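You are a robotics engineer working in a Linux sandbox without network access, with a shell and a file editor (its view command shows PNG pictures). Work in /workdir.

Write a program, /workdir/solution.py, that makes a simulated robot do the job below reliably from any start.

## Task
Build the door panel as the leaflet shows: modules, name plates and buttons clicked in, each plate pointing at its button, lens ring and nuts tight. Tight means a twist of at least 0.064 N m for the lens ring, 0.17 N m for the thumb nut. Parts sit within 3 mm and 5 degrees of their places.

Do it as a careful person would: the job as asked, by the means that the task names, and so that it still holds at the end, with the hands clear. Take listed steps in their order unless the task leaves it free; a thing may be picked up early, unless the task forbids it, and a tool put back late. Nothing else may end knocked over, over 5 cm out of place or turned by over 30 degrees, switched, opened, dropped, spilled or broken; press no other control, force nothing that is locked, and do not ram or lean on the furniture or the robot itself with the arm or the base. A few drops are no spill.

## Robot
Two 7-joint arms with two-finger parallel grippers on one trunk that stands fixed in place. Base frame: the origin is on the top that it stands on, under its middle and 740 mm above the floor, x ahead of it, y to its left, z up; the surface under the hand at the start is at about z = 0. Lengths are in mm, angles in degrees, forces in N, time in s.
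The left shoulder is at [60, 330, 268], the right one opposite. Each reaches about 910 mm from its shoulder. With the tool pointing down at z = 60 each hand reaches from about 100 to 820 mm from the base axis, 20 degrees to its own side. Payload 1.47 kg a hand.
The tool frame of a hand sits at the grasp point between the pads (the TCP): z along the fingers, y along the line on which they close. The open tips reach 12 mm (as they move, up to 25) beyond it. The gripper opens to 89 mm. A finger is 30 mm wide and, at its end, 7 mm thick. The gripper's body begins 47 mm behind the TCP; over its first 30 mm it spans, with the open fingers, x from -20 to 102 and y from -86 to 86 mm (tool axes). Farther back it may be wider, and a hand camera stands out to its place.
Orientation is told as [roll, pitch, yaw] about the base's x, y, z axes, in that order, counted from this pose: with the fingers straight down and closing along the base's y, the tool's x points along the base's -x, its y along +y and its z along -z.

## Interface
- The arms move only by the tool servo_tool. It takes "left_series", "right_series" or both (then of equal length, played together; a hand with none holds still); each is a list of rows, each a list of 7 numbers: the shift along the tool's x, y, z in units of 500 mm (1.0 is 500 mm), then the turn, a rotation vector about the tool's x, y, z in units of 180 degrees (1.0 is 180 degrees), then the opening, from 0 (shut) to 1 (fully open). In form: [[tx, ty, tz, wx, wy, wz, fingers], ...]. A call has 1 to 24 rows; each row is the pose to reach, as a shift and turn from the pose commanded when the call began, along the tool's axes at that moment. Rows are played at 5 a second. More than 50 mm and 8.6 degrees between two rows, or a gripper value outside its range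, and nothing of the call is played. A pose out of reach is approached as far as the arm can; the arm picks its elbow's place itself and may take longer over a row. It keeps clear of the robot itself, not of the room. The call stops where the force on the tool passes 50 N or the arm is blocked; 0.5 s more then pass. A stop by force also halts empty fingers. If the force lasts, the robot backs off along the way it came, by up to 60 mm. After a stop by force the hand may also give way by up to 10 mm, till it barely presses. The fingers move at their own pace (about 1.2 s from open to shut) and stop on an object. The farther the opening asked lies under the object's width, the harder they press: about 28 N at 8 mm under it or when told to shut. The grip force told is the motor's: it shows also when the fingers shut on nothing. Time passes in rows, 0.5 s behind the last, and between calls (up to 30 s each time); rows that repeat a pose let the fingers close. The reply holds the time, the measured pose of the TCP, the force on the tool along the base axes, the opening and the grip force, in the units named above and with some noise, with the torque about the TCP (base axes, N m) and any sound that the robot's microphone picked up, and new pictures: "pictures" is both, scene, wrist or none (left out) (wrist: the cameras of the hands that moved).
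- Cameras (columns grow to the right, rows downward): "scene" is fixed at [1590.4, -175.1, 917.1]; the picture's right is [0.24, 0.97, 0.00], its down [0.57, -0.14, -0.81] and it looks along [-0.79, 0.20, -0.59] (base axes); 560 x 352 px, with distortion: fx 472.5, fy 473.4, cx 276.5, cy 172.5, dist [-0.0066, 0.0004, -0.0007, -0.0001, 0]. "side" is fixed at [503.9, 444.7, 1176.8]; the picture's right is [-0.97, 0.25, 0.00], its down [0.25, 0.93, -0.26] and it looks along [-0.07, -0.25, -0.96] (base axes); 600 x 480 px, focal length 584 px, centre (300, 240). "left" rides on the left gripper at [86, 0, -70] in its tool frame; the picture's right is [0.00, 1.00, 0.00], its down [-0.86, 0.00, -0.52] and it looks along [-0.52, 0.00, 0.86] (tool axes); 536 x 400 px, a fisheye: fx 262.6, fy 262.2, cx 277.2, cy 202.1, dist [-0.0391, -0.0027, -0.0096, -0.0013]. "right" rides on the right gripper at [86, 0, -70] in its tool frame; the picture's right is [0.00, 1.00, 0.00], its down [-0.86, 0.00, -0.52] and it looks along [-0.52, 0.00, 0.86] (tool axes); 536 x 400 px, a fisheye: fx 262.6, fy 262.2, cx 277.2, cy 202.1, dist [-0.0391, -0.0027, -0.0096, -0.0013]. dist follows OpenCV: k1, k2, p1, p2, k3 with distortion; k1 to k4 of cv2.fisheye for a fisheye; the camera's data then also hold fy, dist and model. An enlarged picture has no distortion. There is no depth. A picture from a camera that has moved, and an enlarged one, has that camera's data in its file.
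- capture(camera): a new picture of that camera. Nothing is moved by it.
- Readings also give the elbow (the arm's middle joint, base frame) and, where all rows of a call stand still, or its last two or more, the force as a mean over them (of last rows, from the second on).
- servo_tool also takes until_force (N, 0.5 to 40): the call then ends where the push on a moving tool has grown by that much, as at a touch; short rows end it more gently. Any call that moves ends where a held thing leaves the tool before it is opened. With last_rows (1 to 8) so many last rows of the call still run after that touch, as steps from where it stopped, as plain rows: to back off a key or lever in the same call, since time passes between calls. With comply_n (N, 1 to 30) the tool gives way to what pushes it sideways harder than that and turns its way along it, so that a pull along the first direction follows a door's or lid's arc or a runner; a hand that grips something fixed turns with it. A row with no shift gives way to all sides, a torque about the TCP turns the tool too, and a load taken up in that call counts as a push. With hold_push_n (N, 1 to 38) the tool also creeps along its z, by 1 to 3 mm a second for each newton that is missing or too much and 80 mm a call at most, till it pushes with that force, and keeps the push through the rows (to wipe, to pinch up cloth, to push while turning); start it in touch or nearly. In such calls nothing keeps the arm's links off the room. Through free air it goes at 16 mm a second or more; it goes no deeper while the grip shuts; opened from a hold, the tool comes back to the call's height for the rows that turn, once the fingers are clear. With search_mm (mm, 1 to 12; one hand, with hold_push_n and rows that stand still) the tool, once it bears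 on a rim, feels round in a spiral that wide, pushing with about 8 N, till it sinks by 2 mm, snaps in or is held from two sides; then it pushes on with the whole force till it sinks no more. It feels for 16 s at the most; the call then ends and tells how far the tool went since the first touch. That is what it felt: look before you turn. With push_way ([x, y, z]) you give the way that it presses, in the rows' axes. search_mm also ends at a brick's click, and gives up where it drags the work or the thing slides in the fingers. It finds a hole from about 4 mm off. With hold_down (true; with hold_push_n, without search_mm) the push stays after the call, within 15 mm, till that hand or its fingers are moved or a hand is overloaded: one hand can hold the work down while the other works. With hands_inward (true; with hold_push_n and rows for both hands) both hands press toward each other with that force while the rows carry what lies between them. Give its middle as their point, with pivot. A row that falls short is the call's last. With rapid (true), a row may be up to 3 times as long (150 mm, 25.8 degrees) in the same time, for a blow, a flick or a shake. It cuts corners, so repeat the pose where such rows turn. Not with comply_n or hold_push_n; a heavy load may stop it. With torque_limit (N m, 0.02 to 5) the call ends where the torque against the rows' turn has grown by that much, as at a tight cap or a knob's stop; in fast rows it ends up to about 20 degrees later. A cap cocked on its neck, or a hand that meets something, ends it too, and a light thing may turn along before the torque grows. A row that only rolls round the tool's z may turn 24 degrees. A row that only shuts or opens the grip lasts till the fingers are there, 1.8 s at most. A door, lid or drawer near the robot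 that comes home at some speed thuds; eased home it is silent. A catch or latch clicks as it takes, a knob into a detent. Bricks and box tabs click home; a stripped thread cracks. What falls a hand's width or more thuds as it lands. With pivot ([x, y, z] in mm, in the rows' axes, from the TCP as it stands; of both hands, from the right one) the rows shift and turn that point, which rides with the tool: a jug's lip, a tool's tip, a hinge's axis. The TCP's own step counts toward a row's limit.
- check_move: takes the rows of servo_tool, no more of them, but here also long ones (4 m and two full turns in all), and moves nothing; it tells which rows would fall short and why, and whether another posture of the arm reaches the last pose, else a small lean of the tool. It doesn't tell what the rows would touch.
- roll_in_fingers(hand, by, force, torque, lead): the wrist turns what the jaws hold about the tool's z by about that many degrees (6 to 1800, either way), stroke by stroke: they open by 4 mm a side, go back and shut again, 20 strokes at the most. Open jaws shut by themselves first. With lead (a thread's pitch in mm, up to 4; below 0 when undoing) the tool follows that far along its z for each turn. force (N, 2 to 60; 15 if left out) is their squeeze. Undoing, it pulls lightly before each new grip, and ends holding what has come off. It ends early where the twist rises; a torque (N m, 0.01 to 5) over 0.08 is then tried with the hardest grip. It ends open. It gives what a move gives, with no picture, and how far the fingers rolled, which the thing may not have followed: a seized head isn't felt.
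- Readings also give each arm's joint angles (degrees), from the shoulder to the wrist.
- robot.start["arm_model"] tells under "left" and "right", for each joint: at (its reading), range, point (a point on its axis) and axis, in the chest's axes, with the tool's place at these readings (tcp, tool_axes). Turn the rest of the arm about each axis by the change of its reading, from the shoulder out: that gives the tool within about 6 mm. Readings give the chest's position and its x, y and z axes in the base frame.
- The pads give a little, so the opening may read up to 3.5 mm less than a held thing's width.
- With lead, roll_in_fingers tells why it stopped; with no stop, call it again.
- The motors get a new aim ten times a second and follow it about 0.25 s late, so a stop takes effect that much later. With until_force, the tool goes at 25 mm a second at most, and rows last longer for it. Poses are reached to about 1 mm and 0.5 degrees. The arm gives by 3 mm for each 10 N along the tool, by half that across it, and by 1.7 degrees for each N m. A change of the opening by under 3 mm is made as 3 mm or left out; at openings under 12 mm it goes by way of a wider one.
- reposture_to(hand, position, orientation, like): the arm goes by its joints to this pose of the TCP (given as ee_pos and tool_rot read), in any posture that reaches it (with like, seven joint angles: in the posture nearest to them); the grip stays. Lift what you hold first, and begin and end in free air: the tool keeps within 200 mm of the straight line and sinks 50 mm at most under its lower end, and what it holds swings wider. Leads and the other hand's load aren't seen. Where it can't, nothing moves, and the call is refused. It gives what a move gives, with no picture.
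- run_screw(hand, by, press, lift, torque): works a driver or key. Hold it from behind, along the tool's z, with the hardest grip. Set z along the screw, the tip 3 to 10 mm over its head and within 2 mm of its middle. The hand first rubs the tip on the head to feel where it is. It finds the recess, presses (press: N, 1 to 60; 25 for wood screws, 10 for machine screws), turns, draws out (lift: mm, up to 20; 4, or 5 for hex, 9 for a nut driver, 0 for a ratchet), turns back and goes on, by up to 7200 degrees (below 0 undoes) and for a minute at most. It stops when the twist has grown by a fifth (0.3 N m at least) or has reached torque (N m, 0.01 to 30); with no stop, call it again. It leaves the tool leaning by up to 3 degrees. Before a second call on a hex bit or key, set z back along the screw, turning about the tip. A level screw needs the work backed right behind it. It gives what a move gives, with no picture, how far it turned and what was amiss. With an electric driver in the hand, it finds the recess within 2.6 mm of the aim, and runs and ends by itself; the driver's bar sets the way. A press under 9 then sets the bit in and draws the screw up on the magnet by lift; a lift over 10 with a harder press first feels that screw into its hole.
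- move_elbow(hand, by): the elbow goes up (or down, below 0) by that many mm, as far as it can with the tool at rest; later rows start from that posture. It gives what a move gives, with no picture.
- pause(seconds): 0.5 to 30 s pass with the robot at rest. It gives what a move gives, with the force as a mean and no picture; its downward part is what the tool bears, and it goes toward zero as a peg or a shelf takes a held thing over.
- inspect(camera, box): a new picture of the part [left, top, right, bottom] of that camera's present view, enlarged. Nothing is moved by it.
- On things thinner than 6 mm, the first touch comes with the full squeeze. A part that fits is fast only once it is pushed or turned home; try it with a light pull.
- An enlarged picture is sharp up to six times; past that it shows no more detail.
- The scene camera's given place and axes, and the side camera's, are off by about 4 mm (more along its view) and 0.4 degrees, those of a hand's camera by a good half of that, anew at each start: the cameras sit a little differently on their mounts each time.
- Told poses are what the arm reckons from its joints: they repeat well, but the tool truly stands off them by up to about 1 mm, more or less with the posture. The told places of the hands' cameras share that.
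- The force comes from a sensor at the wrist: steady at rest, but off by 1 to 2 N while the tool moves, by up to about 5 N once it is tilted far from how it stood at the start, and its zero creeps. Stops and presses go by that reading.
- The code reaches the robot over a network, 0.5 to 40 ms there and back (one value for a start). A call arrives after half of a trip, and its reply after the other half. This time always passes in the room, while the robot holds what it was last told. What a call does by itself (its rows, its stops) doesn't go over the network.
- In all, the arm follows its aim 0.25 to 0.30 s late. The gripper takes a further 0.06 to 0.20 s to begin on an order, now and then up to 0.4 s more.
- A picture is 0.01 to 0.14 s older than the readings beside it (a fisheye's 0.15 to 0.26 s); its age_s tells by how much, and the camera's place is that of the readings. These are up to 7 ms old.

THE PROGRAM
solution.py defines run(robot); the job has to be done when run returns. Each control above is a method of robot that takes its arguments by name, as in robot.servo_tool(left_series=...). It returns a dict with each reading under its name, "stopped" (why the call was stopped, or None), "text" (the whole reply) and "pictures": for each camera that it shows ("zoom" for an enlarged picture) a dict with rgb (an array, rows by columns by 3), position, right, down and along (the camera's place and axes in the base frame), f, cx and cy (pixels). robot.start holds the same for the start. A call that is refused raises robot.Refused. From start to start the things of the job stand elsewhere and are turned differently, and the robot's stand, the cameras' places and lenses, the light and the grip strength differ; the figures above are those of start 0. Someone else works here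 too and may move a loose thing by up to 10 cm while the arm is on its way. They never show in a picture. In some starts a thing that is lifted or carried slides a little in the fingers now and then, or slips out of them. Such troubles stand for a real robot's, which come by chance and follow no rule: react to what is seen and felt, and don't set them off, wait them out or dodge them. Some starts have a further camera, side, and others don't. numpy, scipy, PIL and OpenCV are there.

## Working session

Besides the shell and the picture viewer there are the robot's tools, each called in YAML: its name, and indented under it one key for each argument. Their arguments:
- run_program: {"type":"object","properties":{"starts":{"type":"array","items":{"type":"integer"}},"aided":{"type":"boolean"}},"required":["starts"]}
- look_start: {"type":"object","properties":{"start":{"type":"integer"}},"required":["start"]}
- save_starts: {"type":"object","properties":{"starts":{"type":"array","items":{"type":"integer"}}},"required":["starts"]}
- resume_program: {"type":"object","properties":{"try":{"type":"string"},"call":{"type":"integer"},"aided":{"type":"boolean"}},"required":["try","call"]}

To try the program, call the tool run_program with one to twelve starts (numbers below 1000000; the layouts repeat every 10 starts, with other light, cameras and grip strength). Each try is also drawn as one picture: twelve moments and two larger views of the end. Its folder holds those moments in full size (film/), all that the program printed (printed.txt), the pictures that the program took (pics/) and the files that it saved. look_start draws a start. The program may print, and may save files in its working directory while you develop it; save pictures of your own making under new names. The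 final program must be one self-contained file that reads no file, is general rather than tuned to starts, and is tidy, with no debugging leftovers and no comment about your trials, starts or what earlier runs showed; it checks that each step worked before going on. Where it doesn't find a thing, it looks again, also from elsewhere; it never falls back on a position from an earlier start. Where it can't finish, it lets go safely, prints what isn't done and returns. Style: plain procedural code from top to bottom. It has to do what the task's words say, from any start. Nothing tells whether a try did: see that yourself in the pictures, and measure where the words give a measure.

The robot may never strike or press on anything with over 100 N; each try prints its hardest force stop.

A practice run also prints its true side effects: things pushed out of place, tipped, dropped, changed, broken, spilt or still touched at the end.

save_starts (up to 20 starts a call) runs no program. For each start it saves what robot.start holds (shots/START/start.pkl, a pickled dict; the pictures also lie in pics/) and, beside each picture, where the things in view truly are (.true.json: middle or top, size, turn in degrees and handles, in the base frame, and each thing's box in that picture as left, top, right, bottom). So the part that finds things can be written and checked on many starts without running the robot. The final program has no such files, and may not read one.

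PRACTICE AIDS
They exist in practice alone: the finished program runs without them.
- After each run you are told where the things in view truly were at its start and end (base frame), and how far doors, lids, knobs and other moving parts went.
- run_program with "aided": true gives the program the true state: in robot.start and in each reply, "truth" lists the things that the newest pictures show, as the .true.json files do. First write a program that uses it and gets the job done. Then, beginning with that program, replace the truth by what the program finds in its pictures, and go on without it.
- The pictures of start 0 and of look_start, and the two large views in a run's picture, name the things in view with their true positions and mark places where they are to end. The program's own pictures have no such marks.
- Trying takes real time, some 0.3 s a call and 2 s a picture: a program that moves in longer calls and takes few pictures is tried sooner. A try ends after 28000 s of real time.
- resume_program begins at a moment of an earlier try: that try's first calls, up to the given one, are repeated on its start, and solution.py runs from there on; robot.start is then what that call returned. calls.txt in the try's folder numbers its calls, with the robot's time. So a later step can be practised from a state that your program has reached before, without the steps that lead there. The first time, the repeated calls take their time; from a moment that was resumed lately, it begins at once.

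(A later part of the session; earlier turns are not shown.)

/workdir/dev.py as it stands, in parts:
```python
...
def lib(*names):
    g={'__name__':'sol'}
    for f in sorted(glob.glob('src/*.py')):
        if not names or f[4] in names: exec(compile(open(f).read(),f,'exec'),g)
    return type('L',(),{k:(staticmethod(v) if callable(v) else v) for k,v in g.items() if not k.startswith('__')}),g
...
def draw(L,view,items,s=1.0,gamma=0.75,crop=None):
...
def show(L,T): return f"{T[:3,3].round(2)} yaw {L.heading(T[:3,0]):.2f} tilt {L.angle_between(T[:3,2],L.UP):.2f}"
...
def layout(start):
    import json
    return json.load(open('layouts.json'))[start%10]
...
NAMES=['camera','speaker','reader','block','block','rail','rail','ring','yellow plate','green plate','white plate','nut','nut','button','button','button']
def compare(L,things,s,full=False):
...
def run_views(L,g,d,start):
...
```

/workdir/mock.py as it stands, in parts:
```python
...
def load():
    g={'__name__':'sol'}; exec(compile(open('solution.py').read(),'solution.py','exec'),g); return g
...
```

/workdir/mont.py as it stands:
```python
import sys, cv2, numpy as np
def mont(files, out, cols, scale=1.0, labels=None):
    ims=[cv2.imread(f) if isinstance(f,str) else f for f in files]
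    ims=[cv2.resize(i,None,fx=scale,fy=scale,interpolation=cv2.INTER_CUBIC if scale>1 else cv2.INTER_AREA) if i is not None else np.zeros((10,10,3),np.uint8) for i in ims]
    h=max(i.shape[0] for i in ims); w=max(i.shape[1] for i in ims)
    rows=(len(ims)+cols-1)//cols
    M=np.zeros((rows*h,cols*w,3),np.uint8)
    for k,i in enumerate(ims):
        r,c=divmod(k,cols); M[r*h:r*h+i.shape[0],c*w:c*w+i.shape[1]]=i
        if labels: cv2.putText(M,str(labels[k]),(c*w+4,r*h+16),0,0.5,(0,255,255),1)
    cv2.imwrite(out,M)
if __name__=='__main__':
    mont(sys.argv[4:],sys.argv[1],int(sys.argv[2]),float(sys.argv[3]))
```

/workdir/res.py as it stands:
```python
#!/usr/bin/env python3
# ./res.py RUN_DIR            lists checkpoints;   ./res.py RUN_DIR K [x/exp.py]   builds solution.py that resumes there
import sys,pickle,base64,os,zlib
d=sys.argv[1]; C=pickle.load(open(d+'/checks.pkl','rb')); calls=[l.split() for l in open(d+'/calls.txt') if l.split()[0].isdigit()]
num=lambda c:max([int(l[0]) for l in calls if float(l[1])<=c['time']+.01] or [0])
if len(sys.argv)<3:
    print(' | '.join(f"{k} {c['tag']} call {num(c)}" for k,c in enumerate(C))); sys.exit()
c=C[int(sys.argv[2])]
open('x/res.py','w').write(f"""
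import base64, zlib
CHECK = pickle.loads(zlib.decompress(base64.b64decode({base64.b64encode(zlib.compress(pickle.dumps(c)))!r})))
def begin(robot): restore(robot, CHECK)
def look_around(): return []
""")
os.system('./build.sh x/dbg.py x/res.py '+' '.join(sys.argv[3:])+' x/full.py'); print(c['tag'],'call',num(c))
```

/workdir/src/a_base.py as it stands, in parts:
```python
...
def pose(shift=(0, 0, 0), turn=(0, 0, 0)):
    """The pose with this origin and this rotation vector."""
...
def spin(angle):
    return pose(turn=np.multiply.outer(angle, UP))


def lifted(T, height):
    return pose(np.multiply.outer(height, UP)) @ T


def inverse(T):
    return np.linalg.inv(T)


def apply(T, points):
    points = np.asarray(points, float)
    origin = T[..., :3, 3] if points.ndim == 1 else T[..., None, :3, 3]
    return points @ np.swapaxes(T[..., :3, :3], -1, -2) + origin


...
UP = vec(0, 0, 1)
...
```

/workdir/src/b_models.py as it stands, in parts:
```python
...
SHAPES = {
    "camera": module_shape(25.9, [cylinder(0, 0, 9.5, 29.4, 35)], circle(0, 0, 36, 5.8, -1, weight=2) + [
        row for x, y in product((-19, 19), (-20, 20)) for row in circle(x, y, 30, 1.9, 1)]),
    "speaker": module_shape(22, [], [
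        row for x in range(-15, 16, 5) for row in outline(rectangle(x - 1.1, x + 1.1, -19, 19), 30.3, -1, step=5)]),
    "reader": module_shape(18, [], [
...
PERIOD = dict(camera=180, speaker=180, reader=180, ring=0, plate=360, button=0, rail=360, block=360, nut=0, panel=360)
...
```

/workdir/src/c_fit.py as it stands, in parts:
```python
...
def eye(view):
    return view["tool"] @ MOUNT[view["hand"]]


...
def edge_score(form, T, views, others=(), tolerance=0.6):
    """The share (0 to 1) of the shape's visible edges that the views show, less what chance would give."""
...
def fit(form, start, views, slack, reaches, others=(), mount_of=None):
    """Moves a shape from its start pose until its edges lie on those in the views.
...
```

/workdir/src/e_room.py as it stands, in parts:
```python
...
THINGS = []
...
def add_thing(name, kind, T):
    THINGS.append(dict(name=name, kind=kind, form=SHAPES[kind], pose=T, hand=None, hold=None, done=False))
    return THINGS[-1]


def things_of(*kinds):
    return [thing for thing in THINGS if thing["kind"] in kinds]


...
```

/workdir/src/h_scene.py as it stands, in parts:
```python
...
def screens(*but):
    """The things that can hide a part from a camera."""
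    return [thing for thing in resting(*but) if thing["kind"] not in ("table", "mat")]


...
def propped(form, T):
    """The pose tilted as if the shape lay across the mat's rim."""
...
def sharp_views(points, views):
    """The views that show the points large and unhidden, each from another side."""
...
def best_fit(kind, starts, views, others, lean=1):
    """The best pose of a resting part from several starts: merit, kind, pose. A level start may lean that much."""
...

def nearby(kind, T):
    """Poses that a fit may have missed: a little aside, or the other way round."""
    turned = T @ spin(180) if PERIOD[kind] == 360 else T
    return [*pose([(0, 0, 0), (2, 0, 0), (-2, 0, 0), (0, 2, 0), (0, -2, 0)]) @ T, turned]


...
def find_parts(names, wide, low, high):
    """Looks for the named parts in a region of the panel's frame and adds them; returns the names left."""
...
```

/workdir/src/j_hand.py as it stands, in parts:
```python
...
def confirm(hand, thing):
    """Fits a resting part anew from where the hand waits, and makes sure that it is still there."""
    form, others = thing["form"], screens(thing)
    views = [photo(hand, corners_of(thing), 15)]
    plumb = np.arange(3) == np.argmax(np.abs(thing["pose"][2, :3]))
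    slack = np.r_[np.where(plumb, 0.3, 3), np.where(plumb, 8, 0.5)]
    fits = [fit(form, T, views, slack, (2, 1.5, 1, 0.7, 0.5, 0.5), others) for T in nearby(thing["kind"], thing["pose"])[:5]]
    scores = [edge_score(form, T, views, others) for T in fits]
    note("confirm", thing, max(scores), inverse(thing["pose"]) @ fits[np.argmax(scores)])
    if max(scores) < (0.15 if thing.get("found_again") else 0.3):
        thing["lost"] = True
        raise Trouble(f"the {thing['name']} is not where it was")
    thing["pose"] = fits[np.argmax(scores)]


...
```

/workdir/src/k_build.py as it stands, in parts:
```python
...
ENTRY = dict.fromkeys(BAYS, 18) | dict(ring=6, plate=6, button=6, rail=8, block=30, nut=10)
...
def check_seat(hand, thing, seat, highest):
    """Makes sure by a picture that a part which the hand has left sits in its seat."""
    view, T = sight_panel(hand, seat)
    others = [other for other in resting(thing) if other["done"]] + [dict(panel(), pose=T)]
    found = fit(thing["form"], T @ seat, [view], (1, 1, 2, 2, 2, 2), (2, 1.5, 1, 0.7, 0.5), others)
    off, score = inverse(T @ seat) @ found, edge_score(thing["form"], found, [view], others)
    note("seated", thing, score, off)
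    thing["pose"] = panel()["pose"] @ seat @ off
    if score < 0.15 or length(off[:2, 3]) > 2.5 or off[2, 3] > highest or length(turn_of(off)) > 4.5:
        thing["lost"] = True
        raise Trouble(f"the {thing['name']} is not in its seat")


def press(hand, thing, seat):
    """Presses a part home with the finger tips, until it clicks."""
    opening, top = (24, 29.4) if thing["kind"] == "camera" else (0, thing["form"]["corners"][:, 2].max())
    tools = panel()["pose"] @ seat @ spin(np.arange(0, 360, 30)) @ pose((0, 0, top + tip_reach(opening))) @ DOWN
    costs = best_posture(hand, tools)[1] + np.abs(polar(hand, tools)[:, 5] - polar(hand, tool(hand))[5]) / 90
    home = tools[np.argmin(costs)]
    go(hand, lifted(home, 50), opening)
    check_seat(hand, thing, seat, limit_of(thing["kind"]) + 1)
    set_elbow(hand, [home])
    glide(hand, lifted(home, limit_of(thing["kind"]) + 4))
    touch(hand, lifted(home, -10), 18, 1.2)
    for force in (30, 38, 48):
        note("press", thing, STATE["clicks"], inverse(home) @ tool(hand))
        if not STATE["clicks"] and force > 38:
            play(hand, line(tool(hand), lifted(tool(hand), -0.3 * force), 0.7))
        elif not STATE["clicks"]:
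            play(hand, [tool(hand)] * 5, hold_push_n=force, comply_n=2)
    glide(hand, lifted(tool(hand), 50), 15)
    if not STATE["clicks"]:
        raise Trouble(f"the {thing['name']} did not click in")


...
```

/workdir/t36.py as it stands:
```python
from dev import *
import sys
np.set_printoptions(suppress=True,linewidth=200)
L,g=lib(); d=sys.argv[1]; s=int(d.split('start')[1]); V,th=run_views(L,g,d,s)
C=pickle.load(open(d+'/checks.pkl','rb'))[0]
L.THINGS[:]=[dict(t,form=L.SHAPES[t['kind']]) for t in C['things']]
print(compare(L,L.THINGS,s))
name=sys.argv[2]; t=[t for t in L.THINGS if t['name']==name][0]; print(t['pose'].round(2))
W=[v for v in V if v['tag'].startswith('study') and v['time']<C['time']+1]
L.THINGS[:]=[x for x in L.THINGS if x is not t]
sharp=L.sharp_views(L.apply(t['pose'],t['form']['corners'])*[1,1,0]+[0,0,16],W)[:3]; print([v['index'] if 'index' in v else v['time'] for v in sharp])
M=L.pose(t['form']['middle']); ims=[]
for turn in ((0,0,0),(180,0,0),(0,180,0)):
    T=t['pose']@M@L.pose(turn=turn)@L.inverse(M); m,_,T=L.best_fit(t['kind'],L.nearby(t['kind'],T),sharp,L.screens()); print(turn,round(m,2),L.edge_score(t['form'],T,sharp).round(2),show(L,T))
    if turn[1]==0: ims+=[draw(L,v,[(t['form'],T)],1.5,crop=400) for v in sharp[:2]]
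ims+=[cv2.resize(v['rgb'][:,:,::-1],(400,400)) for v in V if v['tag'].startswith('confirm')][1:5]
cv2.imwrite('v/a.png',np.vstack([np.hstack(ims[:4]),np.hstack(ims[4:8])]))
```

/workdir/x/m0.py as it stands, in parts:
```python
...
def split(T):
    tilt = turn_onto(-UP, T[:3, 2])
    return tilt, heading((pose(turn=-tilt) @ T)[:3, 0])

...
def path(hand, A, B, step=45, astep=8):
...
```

```bash
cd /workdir
python3 - <<'E'
import re
def sub(f,a,b):
    s=open(f).read(); assert s.count(a)==1,(f,a,s.count(a)); open(f,'w').write(s.replace(a,b))
sub('src/k_build.py','''    found = fit(thing["form"], T @ seat, [view], (1, 1, 2, 2, 2, 2), (2, 1.5, 1, 0.7, 0.5), others)
    off, score = inverse(T @ seat) @ found, edge_score(thing["form"], found, [view], others)
''','''    fits = [fit(thing["form"], lifted(T @ seat, height), [view], (0.5, 0.5, 2, 2, 2, 2), (1.5, 1, 0.7, 0.5, 0.5), others)
            for height in np.arange(0, ENTRY[thing["kind"]] + 1, 2.5)]
    scores = [edge_score(thing["form"], found, [view], others) for found in fits]
    off, score = inverse(T @ seat) @ fits[np.argmax(scores)], max(scores)
''')
sub('src/k_build.py','for force in (30, 38, 48):','for force in (30, 38, 38, 48):')
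sub('src/h_scene.py','''def nearby(kind, T):
    """Poses that a fit may have missed: a little aside, or the other way round."""
    turned = T @ spin(180) if PERIOD[kind] == 360 else T
    return [*pose([(0, 0, 0), (2, 0, 0), (-2, 0, 0), (0, 2, 0), (0, -2, 0)]) @ T, turned]
''','''def aside(T):
    return pose([(0, 0, 0), (2, 0, 0), (-2, 0, 0), (0, 2, 0), (0, -2, 0)]) @ T


def nearby(kind, T):
    """Poses that a fit may have missed: a little aside, the other way round, or the right way up."""
    middle = pose(SHAPES[kind]["middle"] * UP)
    turned = T @ middle @ pose(turn=180 * np.eye(3)) @ inverse(middle)
    return [*aside(T), *(other for other in turned if other[2, 2] > -0.7)]
''')
sub('src/j_hand.py','nearby(thing["kind"], thing["pose"])[:5]','aside(thing["pose"])')
E
./res.py runs/024_start56 2; python3 t36.py runs/024_start42 speaker; python3 - <<'E'
import json
for k in (2,6):
    print([(x['name'],x['centre'],x['yaw'],x['tilt']) for x in json.load(open('/workdir/layouts.json'))[k] if x['name'].startswith('side')])
E
```

```text
reader call 253
rea:0.76 cam:0.57 blo:0.55 rai:0.51 blo:0.58 rai:0.46[!!d[-0.3 -1.4  0.1] tilt0/0 dy180] spe:0.45[!!d[ 1.  -0.2  0.2] tilt170/10 dy0] rin:0.64 whi:0.60 but:0.54 nut:0.52 but:0.52 gre:0.51 yel:0.51 but:0.50 nut:0.40[!!d[-0.3  0.4 -0.6] tilt1/10 dy0]
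[[  -0.82    0.56    0.12  607.26]
 [   0.57    0.81    0.12 -331.99]
 [  -0.03    0.17   -0.99   34.68]
 [   0.      0.      0.      1.  ]]
[97.0, 94.7]
(0, 0, 0) 0.66 0.67 [ 610.68 -328.42    5.72] yaw -34.94 tilt 10.14
(180, 0, 0) 0.67 0.67 [ 610.72 -328.44    5.75] yaw 145.10 tilt 10.08
(0, 180, 0) 0.67 0.67 [ 610.72 -328.44    5.75] yaw -34.90 tilt 10.08
[('side rail', [494.0, 70.0, 23.0], 135.0, 0), ('side rail', [649.0, 69.0, 15.0], -40.0, 0)]
[('side rail', [333.0, 146.0, 23.0], 138.0, 0), ('side rail', [641.0, -44.0, 23.0], -76.0, 0)]
```

```bash
cd /workdir; cat > t37.py <<'E'
# t37 RUN INDEXNAME k : overlay of a found thing in its study views, and alternatives
from dev import *
import sys
np.set_printoptions(suppress=True,linewidth=200)
L,g=lib(); d=sys.argv[1]; s=int(d.split('start')[1]); V,th=run_views(L,g,d,s)
C=pickle.load(open(d+'/checks.pkl','rb'))[0]
L.THINGS[:]=[dict(t,form=L.SHAPES[t['kind']]) for t in C['things']]
name=sys.argv[2]; t=[t for t in L.THINGS if t['name']==name][int(sys.argv[3])]; print(show(L,t['pose']))
W=[v for v in V if v['tag'].startswith('study') and v['time']<C['time']+1]
L.THINGS[:]=[x for x in L.THINGS if x is not t]
sharp=L.sharp_views(L.apply(t['pose'],t['form']['corners'])*[1,1,0]+[0,0,16],W)[:3]; print([v['time'] for v in sharp])
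ims=[]
for T0 in L.nearby(t['kind'],t['pose']):
    m,_,T=L.best_fit(t['kind'],[T0],sharp,L.screens()); print(round(m,2),show(L,T))
for T in (t['pose'],T): ims+=[draw(L,v,[(t['form'],T)],1.3,crop=600) for v in sharp[:2]]
cv2.imwrite('v/a.png',np.vstack([np.hstack(ims[:2]),np.hstack(ims[2:4])]))
E
python3 t37.py runs/024_start42 rail 1
```

```text
[648.66  67.64   0.  ] yaw 139.71 tilt 0.00
[121.1, 118.9]
0.35 [648.49  67.39   1.5 ] yaw 139.67 tilt 0.24
0.34 [648.88  68.19  -0.24] yaw 139.78 tilt 0.24
0.36 [648.54  67.34   1.45] yaw 139.66 tilt 0.27
0.34 [648.59  68.44  -0.3 ] yaw 139.77 tilt 0.26
0.35 [648.54  67.32   1.5 ] yaw 139.67 tilt 0.25
0.45 [649.2   68.14  -1.08] yaw -40.31 tilt 0.36
```

View /workdir/v/a.png

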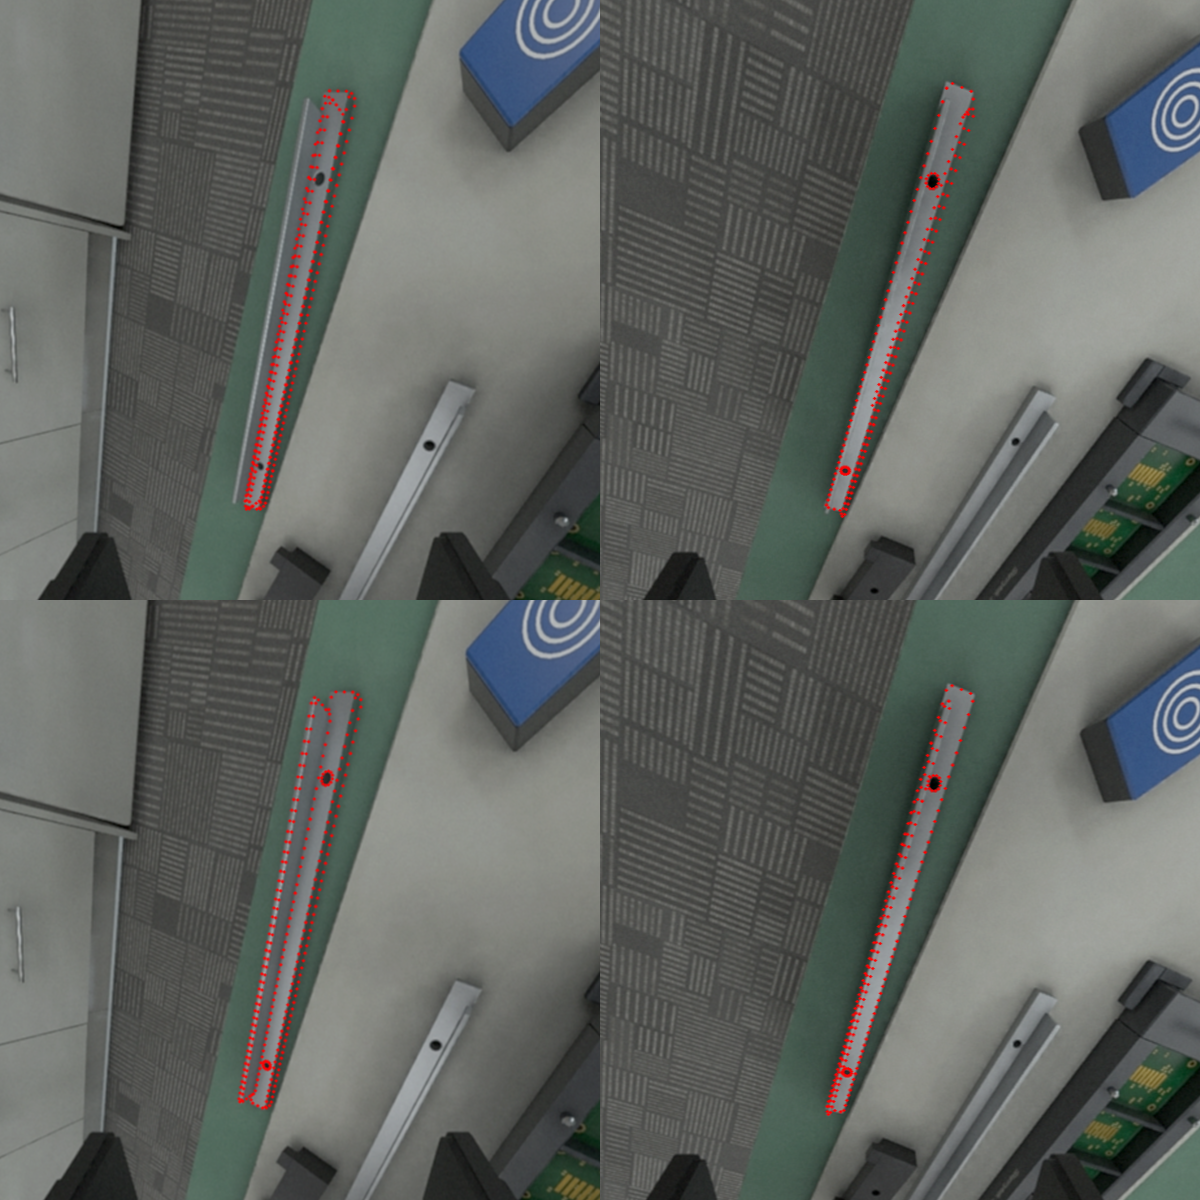

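```bash
cd /workdir; cat > t38.py <<'E'
from dev import *
import sys,time
np.set_printoptions(suppress=True,linewidth=200)
L,g=lib(); d=sys.argv[1]; s=int(d.split('start')[1]); V,th=run_views(L,g,d,s)
C=pickle.load(open(d+'/checks.pkl','rb'))[0]
L.THINGS[:]=[dict(t,form=L.SHAPES[t['kind']]) for t in C['things'] if t['name'] not in NAMES]
V=[v for v in V if v['time']<C['time']+1]
wide=[v for v in V if 'study' not in v['tag']]; close=[v for v in V if 'study' in v['tag']]
def study(spots,views):
    if not views: views+=close
g['study']=study
bf=g['best_fit']
def best_fit(kind,starts,views,*a):
    r=bf(kind,starts,views,*a)
    if kind==sys.argv[2] and len(starts)>3 and r[0]>.3: print(kind,round(r[0],2),show(L,r[2]),[v['time'] for v in views])
    return r
g['best_fit']=best_fit
t0=time.time(); left=L.find_parts(NAMES,wide,(-590,-245),(590,300))
print(s,'left',left,'views',len(V),'cpu',round(time.time()-t0)); print('  ',compare(L,L.THINGS,s))
E
python3 t38.py runs/024_start42 rail
```

```text
rail 0.44 [649.14  68.15  -1.13] yaw -40.30 tilt 0.44 [121.1, 118.9]
rail 0.45 [649.16  68.14  -1.1 ] yaw -40.30 tilt 0.40 [121.1, 118.9]
rail 0.45 [494.31  69.97   8.34] yaw 135.00 tilt 0.38 [218.0, 215.5, 121.1]
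rail 0.45 [494.28  70.     8.3 ] yaw 135.00 tilt 0.37 [218.0, 215.5, 121.1]
rail 0.46 [648.09  66.92   1.28] yaw 139.71 tilt 3.52 [121.1, 118.9]
rail 0.44 [648.95  68.3   -1.21] yaw -40.31 tilt 0.47 [121.1, 118.9]
42 left [] views 60 cpu 159
   rea:0.76 cam:0.57 blo:0.55 blo:0.55 rai:0.45 spe:0.67 rai:0.46[!!d[-0.3 -1.4  0.1] tilt0/0 dy180] rin:0.64 whi:0.60 but:0.54 but:0.52 nut:0.52 gre:0.51 yel:0.51 but:0.50 nut:0.40[!!d[-0.3  0.4 -0.6] tilt1/10 dy0]
```

```bash
cd /workdir; cat > t39.py <<'E'
from dev import *
import sys,time,os
np.set_printoptions(suppress=True,linewidth=200)
for d in sorted(glob.glob('runs/02[0-4]_start*')+glob.glob('runs/019*')):
    if not os.path.exists(d+'/things.pkl') or '023' in d: continue
    L,g=lib(); s=int(d.split('start')[1]); V,th=run_views(L,g,d,s)
    for t in th:
        if t['kind'] in('leaflet','panel','mat'): L.add_thing(t['name'],t['kind'],t['pose'])
    if not L.things_of('mat'): continue
    W=[v for v in V if v['tag'].startswith('study') and v['time']<260]; form=L.SHAPES['rail']; w0=form['edges'][:,14].copy()
    for x in layout(s):
        if not x['name'].startswith('side') or x['tilt']>45: continue
        T0=L.pose(x['centre'],(0,0,x['yaw']))@L.pose(-form['middle'])
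        if x['tilt']>1: T0=L.propped(form,T0)
        sharp=L.sharp_views(L.apply(T0,form['corners'])*[1,1,0]+[0,0,16],W)[:3]
        if not sharp: print(s,'no views'); continue
        out=[]
        for a,b in((1,1),(.4,2.5),(.25,2.5)):
            form['edges'][:,14]=w0*np.where(np.abs(form['edges'][:,3])>.999,a,np.where(w0>1,1,b))
            out.append([round(max(L.best_fit('rail',L.aside(T@L.pose(turn=(r,0,0))),sharp,L.screens())[0] for r in(-4,0,4)),2) for T in(T0,T0@L.spin(180))])
        form['edges'][:,14]=w0
        print(s,x['tilt'],len(sharp),np.array(out).tolist(),flush=True)
E
python3 t39.py
```

```text
31 0 2 [[0.57, 0.37], [0.57, 0.32], [0.58, 0.33]]
31 0 2 [[0.62, 0.5], [0.6, 0.41], [0.6, 0.38]]
30 no viewsTraceback (most recent call last):
    m, n = a.shape[-2:]
    ^^^^
ValueError: not enough values to unpack (expected 2, got 0)

During handling of the above exception, another exception occurred:

Traceback (most recent call last):
  File "/workdir/t39.py", line 14, in <module>
    if x['tilt']>1: T0=L.propped(form,T0)
                       ~~~~~~~~~^^^^^^^^^
  File "src/h_scene.py", line 114, in propped
    ground = MAT_TOP * (mat_rim(apply(inverse(panel()["pose"]), points)) < 0)
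                                      ~~~~~~~^^^^^^^^^^^^^^^^^
  File "src/a_base.py", line 73, in inverse
    return np.linalg.inv(T)
           ~~~~~~~~~~~~~^^^
numpy.linalg.LinAlgError: 0-dimensional array given. Array must be at least two-dimensional
```

resume_program:
  try: "runs/024_start56"
  call: 253

```text
start 56: the program ran to its end; ended at 1245 s after 346 calls; force stops 0; side effects: none; picture: runs/025_start56/film.png
truly, at the start (base frame, mm): side rail middle [333.0, 146.0, 23.0], turned 138.0 degrees; end block middle [350.0, 321.0, 10.0], turned -137.0 degrees; side rail middle [641.0, -44.0, 23.0], turned -76.0 degrees; end block middle [500.0, 155.0, 13.0], turned -146.0 degrees; camera module middle [458.0, -393.0, 18.0], turned -147.0 degrees; speaker module middle [791.0, -363.0, 15.0], turned -176.0 degrees; reader module middle [640.0, -227.0, 23.0], turned 91.0 degrees; lens ring middle [728.0, -247.0, 14.0], turned 135.0 degrees; white name plate middle [139.0, 145.0, 16.0], turned -43.0 degrees; call button middle [283.0, 106.0, 16.0], turned 135.0 degrees; yellow name plate middle [237.0, 60.0, 16.0], turned 135.0 degrees; call button middle [240.0, 149.0, 16.0], turned 135.0 degrees; green name plate middle [182.0, 93.0, 16.0], turned -103.0 degrees; call button middle [180.0, 208.0, 16.0], turned -148.0 degrees; thumb nut middle [223.0, 258.0, 16.0], turned 135.0 degrees; thumb nut middle [196.0, 317.0, 8.0], turned 117.0 degrees
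truly, at the end (base frame, mm): side rail middle [399.0, -96.0, 53.0], turned 135.0 degrees; end block middle [325.0, 27.0, 48.0], turned 135.0 degrees; side rail middle [449.0, -46.0, 53.0], turned -45.0 degrees; end block middle [523.0, -169.0, 48.0], turned -45.0 degrees; camera module middle [496.0, -143.0, 38.0], turned 134.0 degrees; speaker module middle [459.0, -106.0, 35.0], turned 135.0 degrees; reader module middle [428.0, -74.0, 35.0], turned 135.0 degrees; lens ring middle [496.0, -143.0, 56.0], turned -34.0 degrees; white name plate middle [405.0, -37.0, 46.0], turned 135.0 degrees; call button middle [337.0, -8.0, 46.0], turned -142.0 degrees; yellow name plate middle [381.0, -13.0, 46.0], turned 135.0 degrees; call button middle [361.0, -32.0, 46.0], turned -162.0 degrees; green name plate middle [357.0, 11.0, 46.0], turned 135.0 degrees; call button middle [385.0, -56.0, 46.0], turned -65.0 degrees; thumb nut middle [323.0, 31.0, 66.0], turned 107.0 degrees; thumb nut middle [526.0, -173.0, 66.0], turned 50.0 degrees
w 19 : TOUCH F[0.1, -0.2, 1.7]
   868 search 0.00 d[0.7 0.3 0.9] r[-0.3  0.7 -0.2] the left tool went since the first touch: [0.7, -0.1, -10.3] | hardest press of base, trunk or arm so far: 41 N | row 2 : it sank  F[0.2, -1.6, 1.9]
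   872 panel 0.13 d[ 0.  -0.5  0.1] r[-0. -0. -0.] 
   872 seated 0.29 d[ 0.1 -0.1  0.4] r[-0.8 -0.   0.2] 
nut t=872 real=946 right c0.1 w23 tip[-0.   0.   4.6] A[  75  610   38    0    0 -100] B[ 54 446  92   0   0 -99]
   887 confirm 0.45 d[-1.  -0.7  0. ] r[-0.  0. -0.] 
   892 grip -0.40 d[-0.6 -0.1  0.3] r[0.4 0.2 0. ] 
   896 in hand 0.49 d[ 0.1  0.  -1.2] r[ 0.  -1.8 -0. ] 
   896 panel 0.47 d[-0.9 -0.2 -0.1] r[ 0.  0. -0.] 
   902 touch 0.00 d[-0.  -0.1  7.2] r[-0.1  0.1 -0.2] hardest press of base, trunk or arm so far: 41 N | row 8 : TOUCH F[0.0, 0.0, 0.9]
   963 roll 0.00 d[0.8 0.4 2.8] r[-0.6 -0.1 50.5] hardest press of base, trunk or arm so far: 41 N | fingers rolled: 950.0 | strokes: 6 F[-0.1, -0.2, 0.8]
   1024 roll 0.00 d[ 0.6 -0.5  4.7] r[-0.7 -0.  50.5] hardest press of base, trunk or arm so far: 41 N | fingers rolled: 900.0 | strokes: 6 F[0.3, -0.2, 1.0]
   1059 roll 0.00 d[ 0.9 -0.8  5.8] r[ -0.9  -0.3 -36.4] hardest press of base, trunk or arm so far: 41 N | fingers rolled: 320.0 | strokes: 4 | stopped: TIGHT F[-0.7, 0.5, 0.4]
   1062 panel 0.52 d[-1.4 -0.1  0. ] r[ 0. -0.  0.] 
   1062 seated 0.41 d[-0.   0.  -0.1] r[ 0.  0. -0.] 
nut t=1062 real=1213 right c0.1 w23 tip[-0.   0.   4.6] A[  78  661   30    0    0 -103] B[  19  492   92    0    0 -104]
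   1065 confirm 0.48 d[-0.2 -0.7 -0. ] r[ 0.  0. -0.] 
   1070 grip -0.40 d[-0.  -0.1 -0.8] r[-0.1 -0.  -0.3] 
   1076 in hand 0.45 d[-0.5  0.  -0.2] r[0.  0.5 0. ] 
   1076 panel 0.24 d[ 0.2 -0.1  0.1] r[ 0. -0.  0.] 
   1080 touch 0.00 d[-0.6 -0.6  6.1] r[-0.2 -0.3  0.3] hardest press of base, trunk or arm so far: 41 N | row 7 : TOUCH F[0.2, -0.4, 0.9]
   1141 roll 0.00 d[-0.2  0.1  2.3] r[ 0.1  0.2 60.2] hardest press of base, trunk or arm so far: 41 N | fingers rolled: 960.0 | strokes: 6 F[0.7, -0.2, 0.5]
   1203 roll 0.00 d[-0.1 -0.3  4.4] r[ 0.2  0.3 60.5] hardest press of base, trunk or arm so far: 41 N | fingers rolled: 900.0 | strokes: 6 F[-0.7, 0.4, 0.2]
   1239 roll 0.00 d[ 0.7 -0.2  5. ] r[ -0.4   0.4 -20.3] hardest press of base, trunk or arm so far: 41 N | fingers rolled: 320.0 | strokes: 4 | stopped: TIGHT F[0.7, 0.1, 0.3]
   1242 panel 0.06 d[ 0. -0. -0.] r[-0. -0.  0.] 
   1242 seated 0.25 d[-0.   0.  -0.4] r[-0. -0.  0.] 
end 1244.8 real 1517
```

```bash
cd /workdir; sed -e 's/hardest press of base, trunk or arm so far/HP/' runs/025_start56/printed.txt | cut -c1-200 | head -125
```

```text
reader t=350 real=245 right c1.9 w54 tip[ 0.   0.  18.7] A[ 10 589  49   0   0  81] B[ 35 448  64   0   0 100]
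   357 confirm 0.75 d[-1.  -0.4  0. ] r[-0.   0.  -0.1] 
   361 grip -0.20 d[-0.2 -0.4  0. ] r[ 0.  0. -0.] 
   366 in hand 0.59 d[-0.4  0.1 -0.5] r[ 0.1 -0.1 -0. ] 
   366 panel 0.51 d[-0.1 -0.   0.4] r[ 0. -0. -0.] 
   371 touch 0.00 d[-1.6 -0.8  8.2] r[-0.2  0.3 -0.1] row 14 : TOUCH F[-0.5, -0.2, 0.8]
   375 panel 0.61 d[-0.2 -0.1  0.7] r[ 0.  0. -0.] 
   375 seated 0.68 d[-0.1 -0.   8.6] r[ 0.9 -0.   0.1] 
   381 press 0.00 d[-0.   1.7 -5.9] r[-0.5 -0.3 -0.3] row 20 : TOUCH F[0.1, 1.2, 1.7]
   382 press 1.00 d[-0.2 -0.4 -0.2] r[-0.5 -0.1 -0.2] heard: snap F[-0.4, -0.5, 17.9]
   382 press 1.00 d[-0.2 -0.4 -0.2] r[-0.5 -0.1 -0.2] heard: snap F[-0.4, -0.5, 17.9]
   382 press 1.00 d[-0.2 -0.4 -0.2] r[-0.5 -0.1 -0.2] heard: snap F[-0.4, -0.5, 17.9]
ring t=384 real=287 right c3.0 w29 tip[-0.   0.   3.7] A[  7 673  37   0   0 108] B[ 23 474  81   0   0 -68]
   390 confirm 0.68 d[-0.4  0.6  0. ] r[ 0. -0.  0.] 
   395 grip -1.70 d[ 0.5  0.7 -0.2] r[ 0.1 -0.3  0. ] 
!! LEANT reposture_to the right forearm leant on something, up to 41 N | HP: 41 N [-15.6, -24.1, -37.7, 109.6, -14.4, 90.2, 14.2] [155.1, -66.5, -113.5, 62.5, -58.9, 81.8, -84.8]
!! LEANT servo_tool the right forearm leant on something, up to 37 N | HP: 41 N [-15.6, -24.1, -37.7, 109.6, -14.4, 90.2, 14.2] [138.5, -22.5, -111.6, 123.3, -26.5, 51.3, 87.5]
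   reposture REFUSED right [ 138.  -22. -111.] [23.  8.  0.] True 128.0
   405 in hand 0.58 d[-0.5  0.1 -0.5] r[0.  0.1 0. ] 
   405 panel 0.32 d[-0.3  0.3 -0.1] r[-0.  0. -0.] 
   408 touch 0.00 d[-0.3 -0.7  5.3] r[-0.1 -0.   0. ] HP: 41 N | row 7 : TOUCH F[-1.4, -0.7, 0.4]
   416 search 0.00 d[-0.5  0.6  2.1] r[ 0.  -0.6  0.4] the right tool went since the first touch: [-0.7, -1.3, -3.6] | HP: 41 N | row 2 : it sank F[-0.7, -0.2, 0.7]
   474 roll 0.00 d[-0.5 -0.3  2.8] r[  0.3  -0.7 -45.4] HP: 41 N | fingers rolled: 724.0 | strokes: 6 | stopped: TIGHT F[0.0, 0.0, 1.0]
   477 panel 0.38 d[-0.2  0.3  0.2] r[ 0.  -0.  -0.1] 
   477 seated 0.32 d[-0.1  0.  -0.6] r[ 0.1 -0.2 -0. ] 
white plate t=477 real=417 right c1.7 w18 tip[ 0.  -3.5  9.1] A[ 81 478  43   0   0 147] B[ 40 456  74   0   0   5]
   487 confirm 0.55 d[0.2 0.9 0. ] r[ 0.  -0.  -0.6] 
   492 grip -0.10 d[ 0.1 -0.2 -0.4] r[-0.  0.  0.] 
   501 in hand 0.43 d[-0.4 -0.  -0.2] r[-0.   0.2 -0. ] 
   501 panel 0.39 d[-0.1 -0.2  0.4] r[-0. -0. -0.] 
   506 touch 0.00 d[0.1 0.1 4.6] r[0.  0.3 0.1] HP: 41 N | row 7 : TOUCH F[0.0, 0.5, 0.8]
   515 search 0.00 d[-1.   1.7  1. ] r[-0.3 -0.2  0.6] the right tool went since the first touch: [-0.4, -2.2, -3.5] | HP: 41 N | row 2 : it sank F[0.3, 0.3, 1.3]
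   518 panel 0.49 d[-0.6 -0.1  0.4] r[-0. -0.  0.] 
   518 seated 0.32 d[-0.  -0.   2.4] r[-0.1 -0.   0.1] 
   523 press 0.00 d[ 0.7 -0.6 -1.3] r[0.2 0.2 0. ] HP: 41 N | row 13 : TOUCH F[-0.3, 0.5, 1.0]
   524 press 1.00 d[ 0.4 -0.7  0.4] r[0.3 0.3 0.3] heard: snap | HP: 41 N F[-0.7, -1.2, 24.2]
   524 press 1.00 d[ 0.4 -0.7  0.4] r[0.3 0.3 0.3] heard: snap | HP: 41 N F[-0.7, -1.2, 24.2]
   524 press 1.00 d[ 0.4 -0.7  0.4] r[0.3 0.3 0.3] heard: snap | HP: 41 N F[-0.7, -1.2, 24.2]
yellow plate t=526 real=477 right c0.8 w18 tip[ 0.  -3.5  9.1] A[ 65 431  43   0   0 -20] B[ 45 455  74   0   0   0]
   528 confirm 0.52 d[-0.6 -0.3  0. ] r[-0.  -0.  -0.5] 
   533 grip -0.10 d[-0.2 -0.4 -0.7] r[ 0.2 -0.2  0. ] 
   537 in hand 0.44 d[-0.3 -0.  -0.2] r[-0.   0.1  0. ] 
   537 panel 0.35 d[-0.3 -0.   0.4] r[-0. -0.  0.] 
   543 touch 0.00 d[-0.1  0.6  1.2] r[ 0.1 -0.  -0.1] HP: 41 N | row 8 : TOUCH F[0.0, -0.8, 1.0]
   547 panel 0.51 d[-0.8 -0.2  0.6] r[ 0. -0.  0.] 
   547 seated 0.42 d[-0.  -0.   2.4] r[ 0.1 -0.   0. ] 
   552 press 0.00 d[ 0.9 -0.2 -1.1] r[0.1 0.2 0.1] HP: 41 N | row 14 : TOUCH F[-0.3, -0.1, 2.1]
   553 press 1.00 d[ 0.6 -0.1  0.2] r[0.  0.2 0.1] heard: snap | HP: 41 N F[-0.3, -2.0, 24.2]
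   553 press 1.00 d[ 0.6 -0.1  0.2] r[0.  0.2 0.1] heard: snap | HP: 41 N F[-0.3, -2.0, 24.2]
   553 press 1.00 d[ 0.6 -0.1  0.2] r[0.  0.2 0.1] heard: snap | HP: 41 N F[-0.3, -2.0, 24.2]
green plate t=555 real=509 right c0.8 w18 tip[ 0.  -3.5  9.1] A[ 74 440  43   0   0  92] B[ 49 456  74   0   0  -4]
   560 confirm 0.59 d[-0.8  0.7  0. ] r[ 0.  -0.  -0.1] 
   565 grip -0.10 d[0.1 0.3 0.5] r[ 0.2  0.4 -0.1] 
   572 in hand 0.41 d[-0.3 -0.  -0.2] r[-0.   0.1 -0. ] 
   572 panel 0.29 d[-0.8 -0.1  0.4] r[-0. -0.  0.] 
   578 touch 0.00 d[0.3 0.8 1.4] r[ 0.3  0.2 -0.1] HP: 41 N | row 8 : TOUCH F[-0.2, 0.3, 0.9]
   581 panel 0.45 d[-0.8 -0.3  0.3] r[ 0. -0. -0.] 
   581 seated 0.35 d[ 0.1 -0.   2.2] r[0.3 0.1 0. ] 
   586 press 0.00 d[ 0.8 -0.1 -1.1] r[0.1 0.1 0.2] HP: 41 N | row 14 : TOUCH F[-0.4, -0.3, 2.0]
   587 press 1.00 d[0.3 0.1 0. ] r[0.1 0.5 0.1] heard: snap | HP: 41 N F[-1.8, -2.0, 26.1]
   587 press 1.00 d[0.3 0.1 0. ] r[0.1 0.5 0.1] heard: snap | HP: 41 N F[-1.8, -2.0, 26.1]
   587 press 1.00 d[0.3 0.1 0. ] r[0.1 0.5 0.1] heard: snap | HP: 41 N F[-1.8, -2.0, 26.1]
button t=589 real=552 right c0.8 w16 tip[3.  0.  7.6] A[  78  552   41    0    0 -103] B[ 40 422  72   0   0  15]
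   597 confirm 0.53 d[-0.1 -0.2  0. ] r[-0.  -0.   0.1] 
   603 grip 0.00 d[-0.6 -0.6  0.1] r[-0.   0.3 -0.3] 
   609 in hand 0.43 d[ 0.   0.  -0.1] r[-0.  -0.1  0. ] 
   609 panel 0.48 d[-0.3  0.6  0.5] r[-0. -0. -0.] 
   615 touch 0.00 d[-0.1  0.3  4.4] r[ 0.1  0.  -0.1] HP: 41 N | row 7 : TOUCH F[-0.1, 0.5, 1.1]
   624 search 0.00 d[0.9 0.4 0.3] r[ 0.1  1.8 -0.3] the right tool went since the first touch: [-1.2, -1.5, -4.3] | HP: 41 N | row 2 : it sank F[-0.1, 0.1, 2.7]
   627 panel 0.56 d[-0.2  0.9  0.7] r[-0. -0. -0.] 
   627 seated 0.47 d[-0.   0.   2.4] r[-0.2  0.   0. ] 
   632 press 0.00 d[ 1.  -0.  -2.2] r[ 0.   0.1 -0.2] HP: 41 N | row 13 : TOUCH F[-0.1, 0.0, 2.1]
   633 press 1.00 d[ 0.2 -0.3 -1. ] r[0.1 0.3 0. ] heard: snap | HP: 41 N F[-0.6, -1.5, 24.9]
   633 press 1.00 d[ 0.2 -0.3 -1. ] r[0.1 0.3 0. ] heard: snap | HP: 41 N F[-0.6, -1.5, 24.9]
   633 press 1.00 d[ 0.2 -0.3 -1. ] r[0.1 0.3 0. ] heard: snap | HP: 41 N F[-0.6, -1.5, 24.9]
button t=635 real=618 right c1.4 w16 tip[3.  0.  9.1] A[ 70 511  42   0   0 -94] B[ 45 420  74   0   0 -10]
   648 confirm 0.54 d[ 0.2 -0.4  0. ] r[-0. -0.  0.] 
   652 grip -0.40 d[ 0.7  0.  -0.4] r[ 0.2  0.1 -0.1] 
   657 in hand 0.49 d[-0.5 -0.  -0.2] r[-0.   0.5 -0. ] 
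   657 panel 0.49 d[-0.4  0.5  0.6] r[-0. -0. -0.] 
   662 touch 0.00 d[0.7 0.  4.1] r[-0.1  0.   0.3] HP: 41 N | row 7 : TOUCH F[-0.2, 0.5, 1.1]
   672 search 0.00 d[1.3 0.5 0.2] r[-1.   2.2  0.3] the right tool went since the first touch: [-1.0, -2.2, -4.0] | HP: 41 N | row 2 : it sank F[-0.6, 0.1, 3.2]
   676 panel 0.53 d[-0.6  0.5  0.5] r[-0. -0. -0.] 
   676 seated 0.41 d[-0.   0.   2.3] r[-0.2 -0.1 -0. ] 
   681 press 0.00 d[ 0.9 -0.3 -2.4] r[-0.1 -0.1  0.3] HP: 41 N | row 13 : TOUCH F[-0.1, 0.5, 1.8]
   682 press 1.00 d[ 0.7 -0.3 -0.7] r[0.1 0.4 0.4] heard: snap | HP: 41 N F[-0.6, -2.1, 26.1]
   682 press 1.00 d[ 0.7 -0.3 -0.7] r[0.1 0.4 0.4] heard: snap | HP: 41 N F[-0.6, -2.1, 26.1]
   682 press 1.00 d[ 0.7 -0.3 -0.7] r[0.1 0.4 0.4] heard: snap | HP: 41 N F[-0.6, -2.1, 26.1]
button t=684 real=692 right c1.4 w16 tip[3.  0.  9.1] A[  63  490   42    0    0 -108] B[ 49 422  74   0   0 -14]
   701 confirm 0.54 d[ 0.4 -0.4  0. ] r[-0. -0.  0.] 
   705 grip 0.00 d[-0.5 -0.6 -0.2] r[ 0.1 -0.2 -0.1] 
   711 in hand 0.45 d[-0.2  0.  -0.2] r[ 0. -0. -0.] 
   711 panel 0.47 d[-0.5  0.6  0.6] r[-0. -0. -0.] 
   714 touch 0.00 d[0.  0.1 4. ] r[-0.1  0.  -0.2] HP: 41 N | row 7 : TOUCH F[-0.1, 0.3, 1.6]
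   722 search 0.00 d[1.  0.7 0.3] r[-0.5  1.2  0.4] the right tool went since the first touch: [-0.9, -1.6, -4.1] | HP: 41 N | row 2 : it sank F[0.3, 1.2, 1.6]
   726 panel 0.48 d[-0.6  0.9  0.4] r[-0. -0. -0.] 
   726 seated 0.44 d[0.  0.  2.5] r[-0.1 -0.1  0. ] 
   730 press 0.00 d[-0.2 -0.1 -2.4] r[-0.1 -0.   0.1] HP: 41 N | row 13 : TOUCH F[0.2, 0.2, 2.1]
   732 press 1.00 d[-0.3 -0.3 -1.3] r[0.2 0.6 0.1] heard: snap | HP: 41 N F[-1.7, -1.8, 26.1]
   732 press 1.00 d[-0.3 -0.3 -1.3] r[0.2 0.6 0.1] heard: snap | HP: 41 N F[-1.7, -1.8, 26.1]
   732 press 1.00 d[-0.3 -0.3 -1.3] r[0.2 0.6 0.1] heard: snap | HP: 41 N F[-1.7, -1.8, 26.1]
rail t=734 real=750 left c0.4 w3 tip[ 0.   5.5 17.5] A[-32 694  51   0   0 -43] B[-43 541  80   0   0  -1]
   745 confirm 0.58 d[ 1.2 -0.1  0. ] r[ 0.   0.  -0.2] 
   750 grip -0.30 d[ 0.  -0.1  0.3] r[ 0.3 -0.3  0.1] 
   754 in hand 0.39 d[0.5 0.1 0.1] r[ 0.  -1.1  0.1] 
   754 panel 0.45 d[ 0.1 -0.5  0.1] r[-0. -0. -0.] 
   760 touch 0.00 d[-0.2  0.3  9.2] r[0.  0.5 0.3] HP: 41 N | row 6 : TOUCH F[0.0, -0.2, 2.4]
   763 search 0.00 d[ 2.2 -0.1  0.6] r[ 0.1 -0.7  0.1] the left tool went since the first touch: [0.5, -1.0, -8.2] | HP: 41 N | row 2 : it sank a F[0.2, -0.3, 1.9]
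   766 panel 0.54 d[ 0.5 -1.   0. ] r[-0. -0. -0.] 
   766 seated 0.64 d[ 0.2  0.2 -0. ] r[-0.   0.   0.1] 
rail t=766 real=790 right c0.4 w3 tip[ 0.   5.5 17.5] A[  60  543   50    0    0 -102] B[ 35 407  80   0   0 -79]
   778 confirm 0.50 d[-0.5 -0.5  0. ] r[-0.  -0.   0.1] 
   784 grip -0.30 d[0.2 0.2 0.5] r[ 0.3 -0.2 -0.4] 
   788 in hand 0.53 d[-0.3  0.1 -0. ] r[0.1 0.6 0. ] 
   788 panel 0.32 d[-0.2 -0.7 -0.1] r[-0.  0. -0.] 
   792 touch 0.00 d[-0.7  0.3  6.1] r[-0.   0.4 -0.1] HP: 41 N | row 6 : TOUCH F[-0.4, 0.1, 0.8]
   810 search 0.00 d[-0.5  0.7 -0.6] r[-1.9  0.4  0.8] the right tool went since the first touch: [-1.2, -1.4, -1.0] | HP: 41 N F[3.1, -2.5, 6.9]
   814 panel 0.32 d[0.1 0.  0.1] r[ 0. -0.  0.] 
   814 seated 0.50 d[-0.3  0.3  2.2] r[-0.2  0.6  0.1] 
block t=814 real=876 left c1.1 w32 tip[ 0.   1.1 13.9] A[ -3 292  38  10  11 -44] B[-50 398  80  15   1 -85]
   822 confirm 0.56 d[-0.1 -0.2 -0. ] r[-0.1  0.   0.6] 
   826 grip -0.40 d[0.5 0.3 0.1] r[-0.1 -0.   0.1] 
   832 in hand 0.47 d[-0.1 -0.   0.2] r[ 0. -0.  0.] 
   832 panel 0.50 d[-0.8  0.4  0.3] r[ 0. -0.  0.] 
   841 touch 0.00 d[ 0.  -0.   0.3] r[ 0.1  0.2 -0.3] HP: 41 N F[-0.3, -0.4, 0.5]
```

View /workdir/runs/025_start56/film.png

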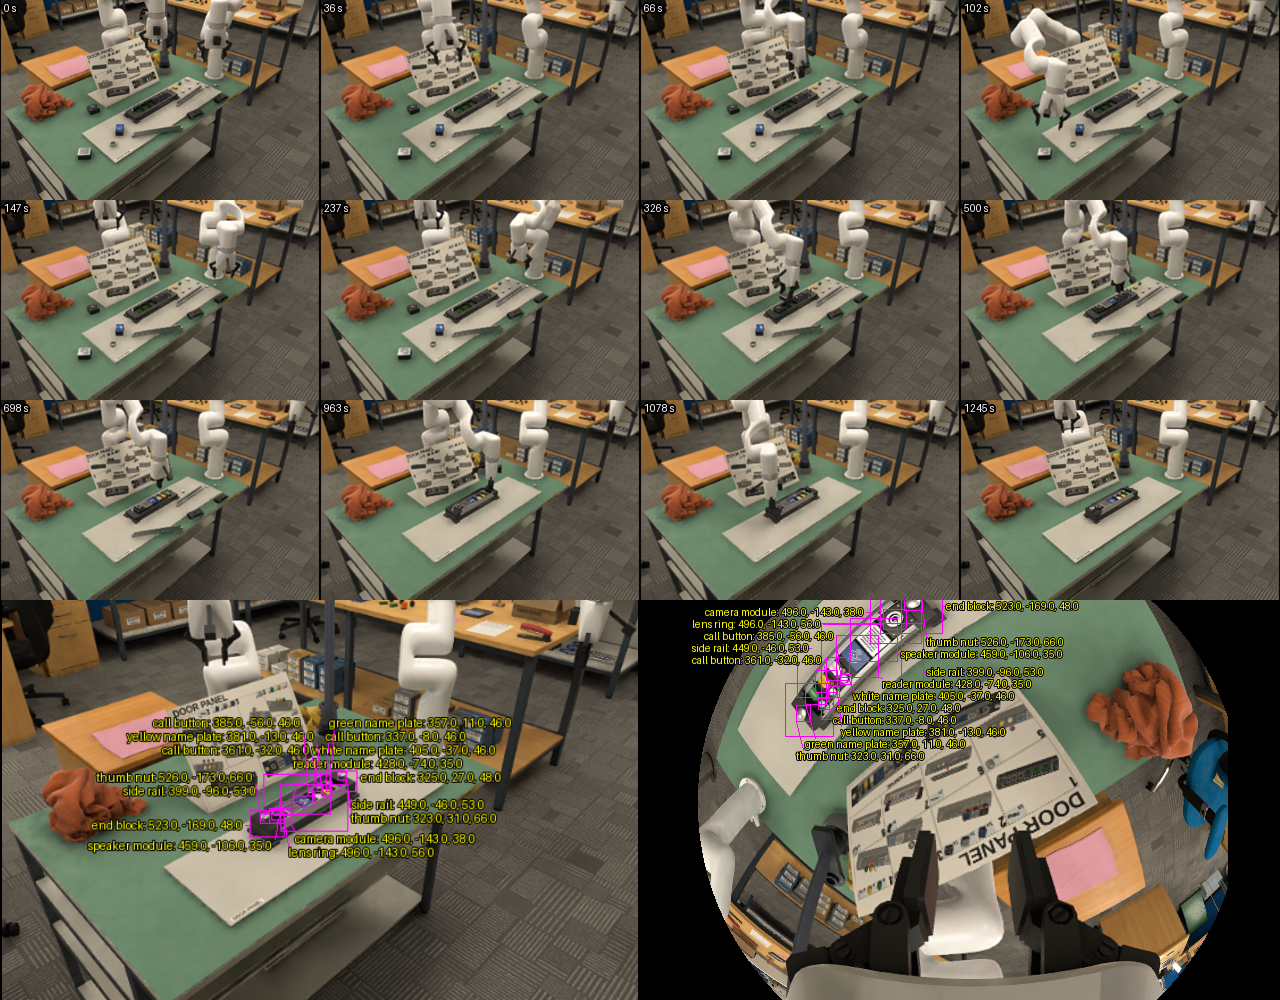

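```bash
cd /workdir; awk '$2>380 && $2<408' runs/025_start56/calls.txt | cut -c1-260; python3 - <<'E'
from dev import *
np.set_printoptions(suppress=True,linewidth=200)
L,g=lib(); V,th=run_views(L,g,'runs/025_start56',56)
for v in V:
    if 380<v['time']<410: print(v['time'],v['tag'],v['joints'],v['tool'][:3,3].round())
print([(t['name'],show(L,t['pose'])) for t in th if t['kind'] in('leaflet','panel')])
E
```

```text
276 380.9 s servo_tool
277 382.4 s servo_tool
278 384.0 s servo_tool
279 387.5 s reposture_to
280 387.5 s check_move
281 390.3 s servo_tool
282 390.3 s inspect
283 391.6 s servo_tool
284 393.7 s servo_tool
285 394.9 s servo_tool
286 396.2 s servo_tool
287 397.6 s reposture_to
288 397.6 s check_move
289 402.6 s servo_tool
290 403.5 s servo_tool
291 404.6 s servo_tool
292 404.6 s inspect
293 404.7 s inspect
294 405.7 s servo_tool
295 407.6 s servo_tool
390.3 confirm<take<fetch [164.3, -54.6, -139.3, 63.9, -33.8, 72.5, -93.0] [ 729. -248.  117.]
404.6 measure<set_in<install [140.9, -24.2, -114.5, 124.4, -29.9, 49.0, 89.6] [ 495. -142.  106.]
404.6 sight_panel<set_in<install [140.9, -24.2, -114.5, 124.4, -29.9, 49.0, 89.6] [ 495. -142.  106.]
[('leaflet', '[ 279.4  -181.72    4.29] yaw 134.62 tilt 60.06'), ('panel', '[423.98 -70.57   7.91] yaw 135.10 tilt 0.05')]
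```

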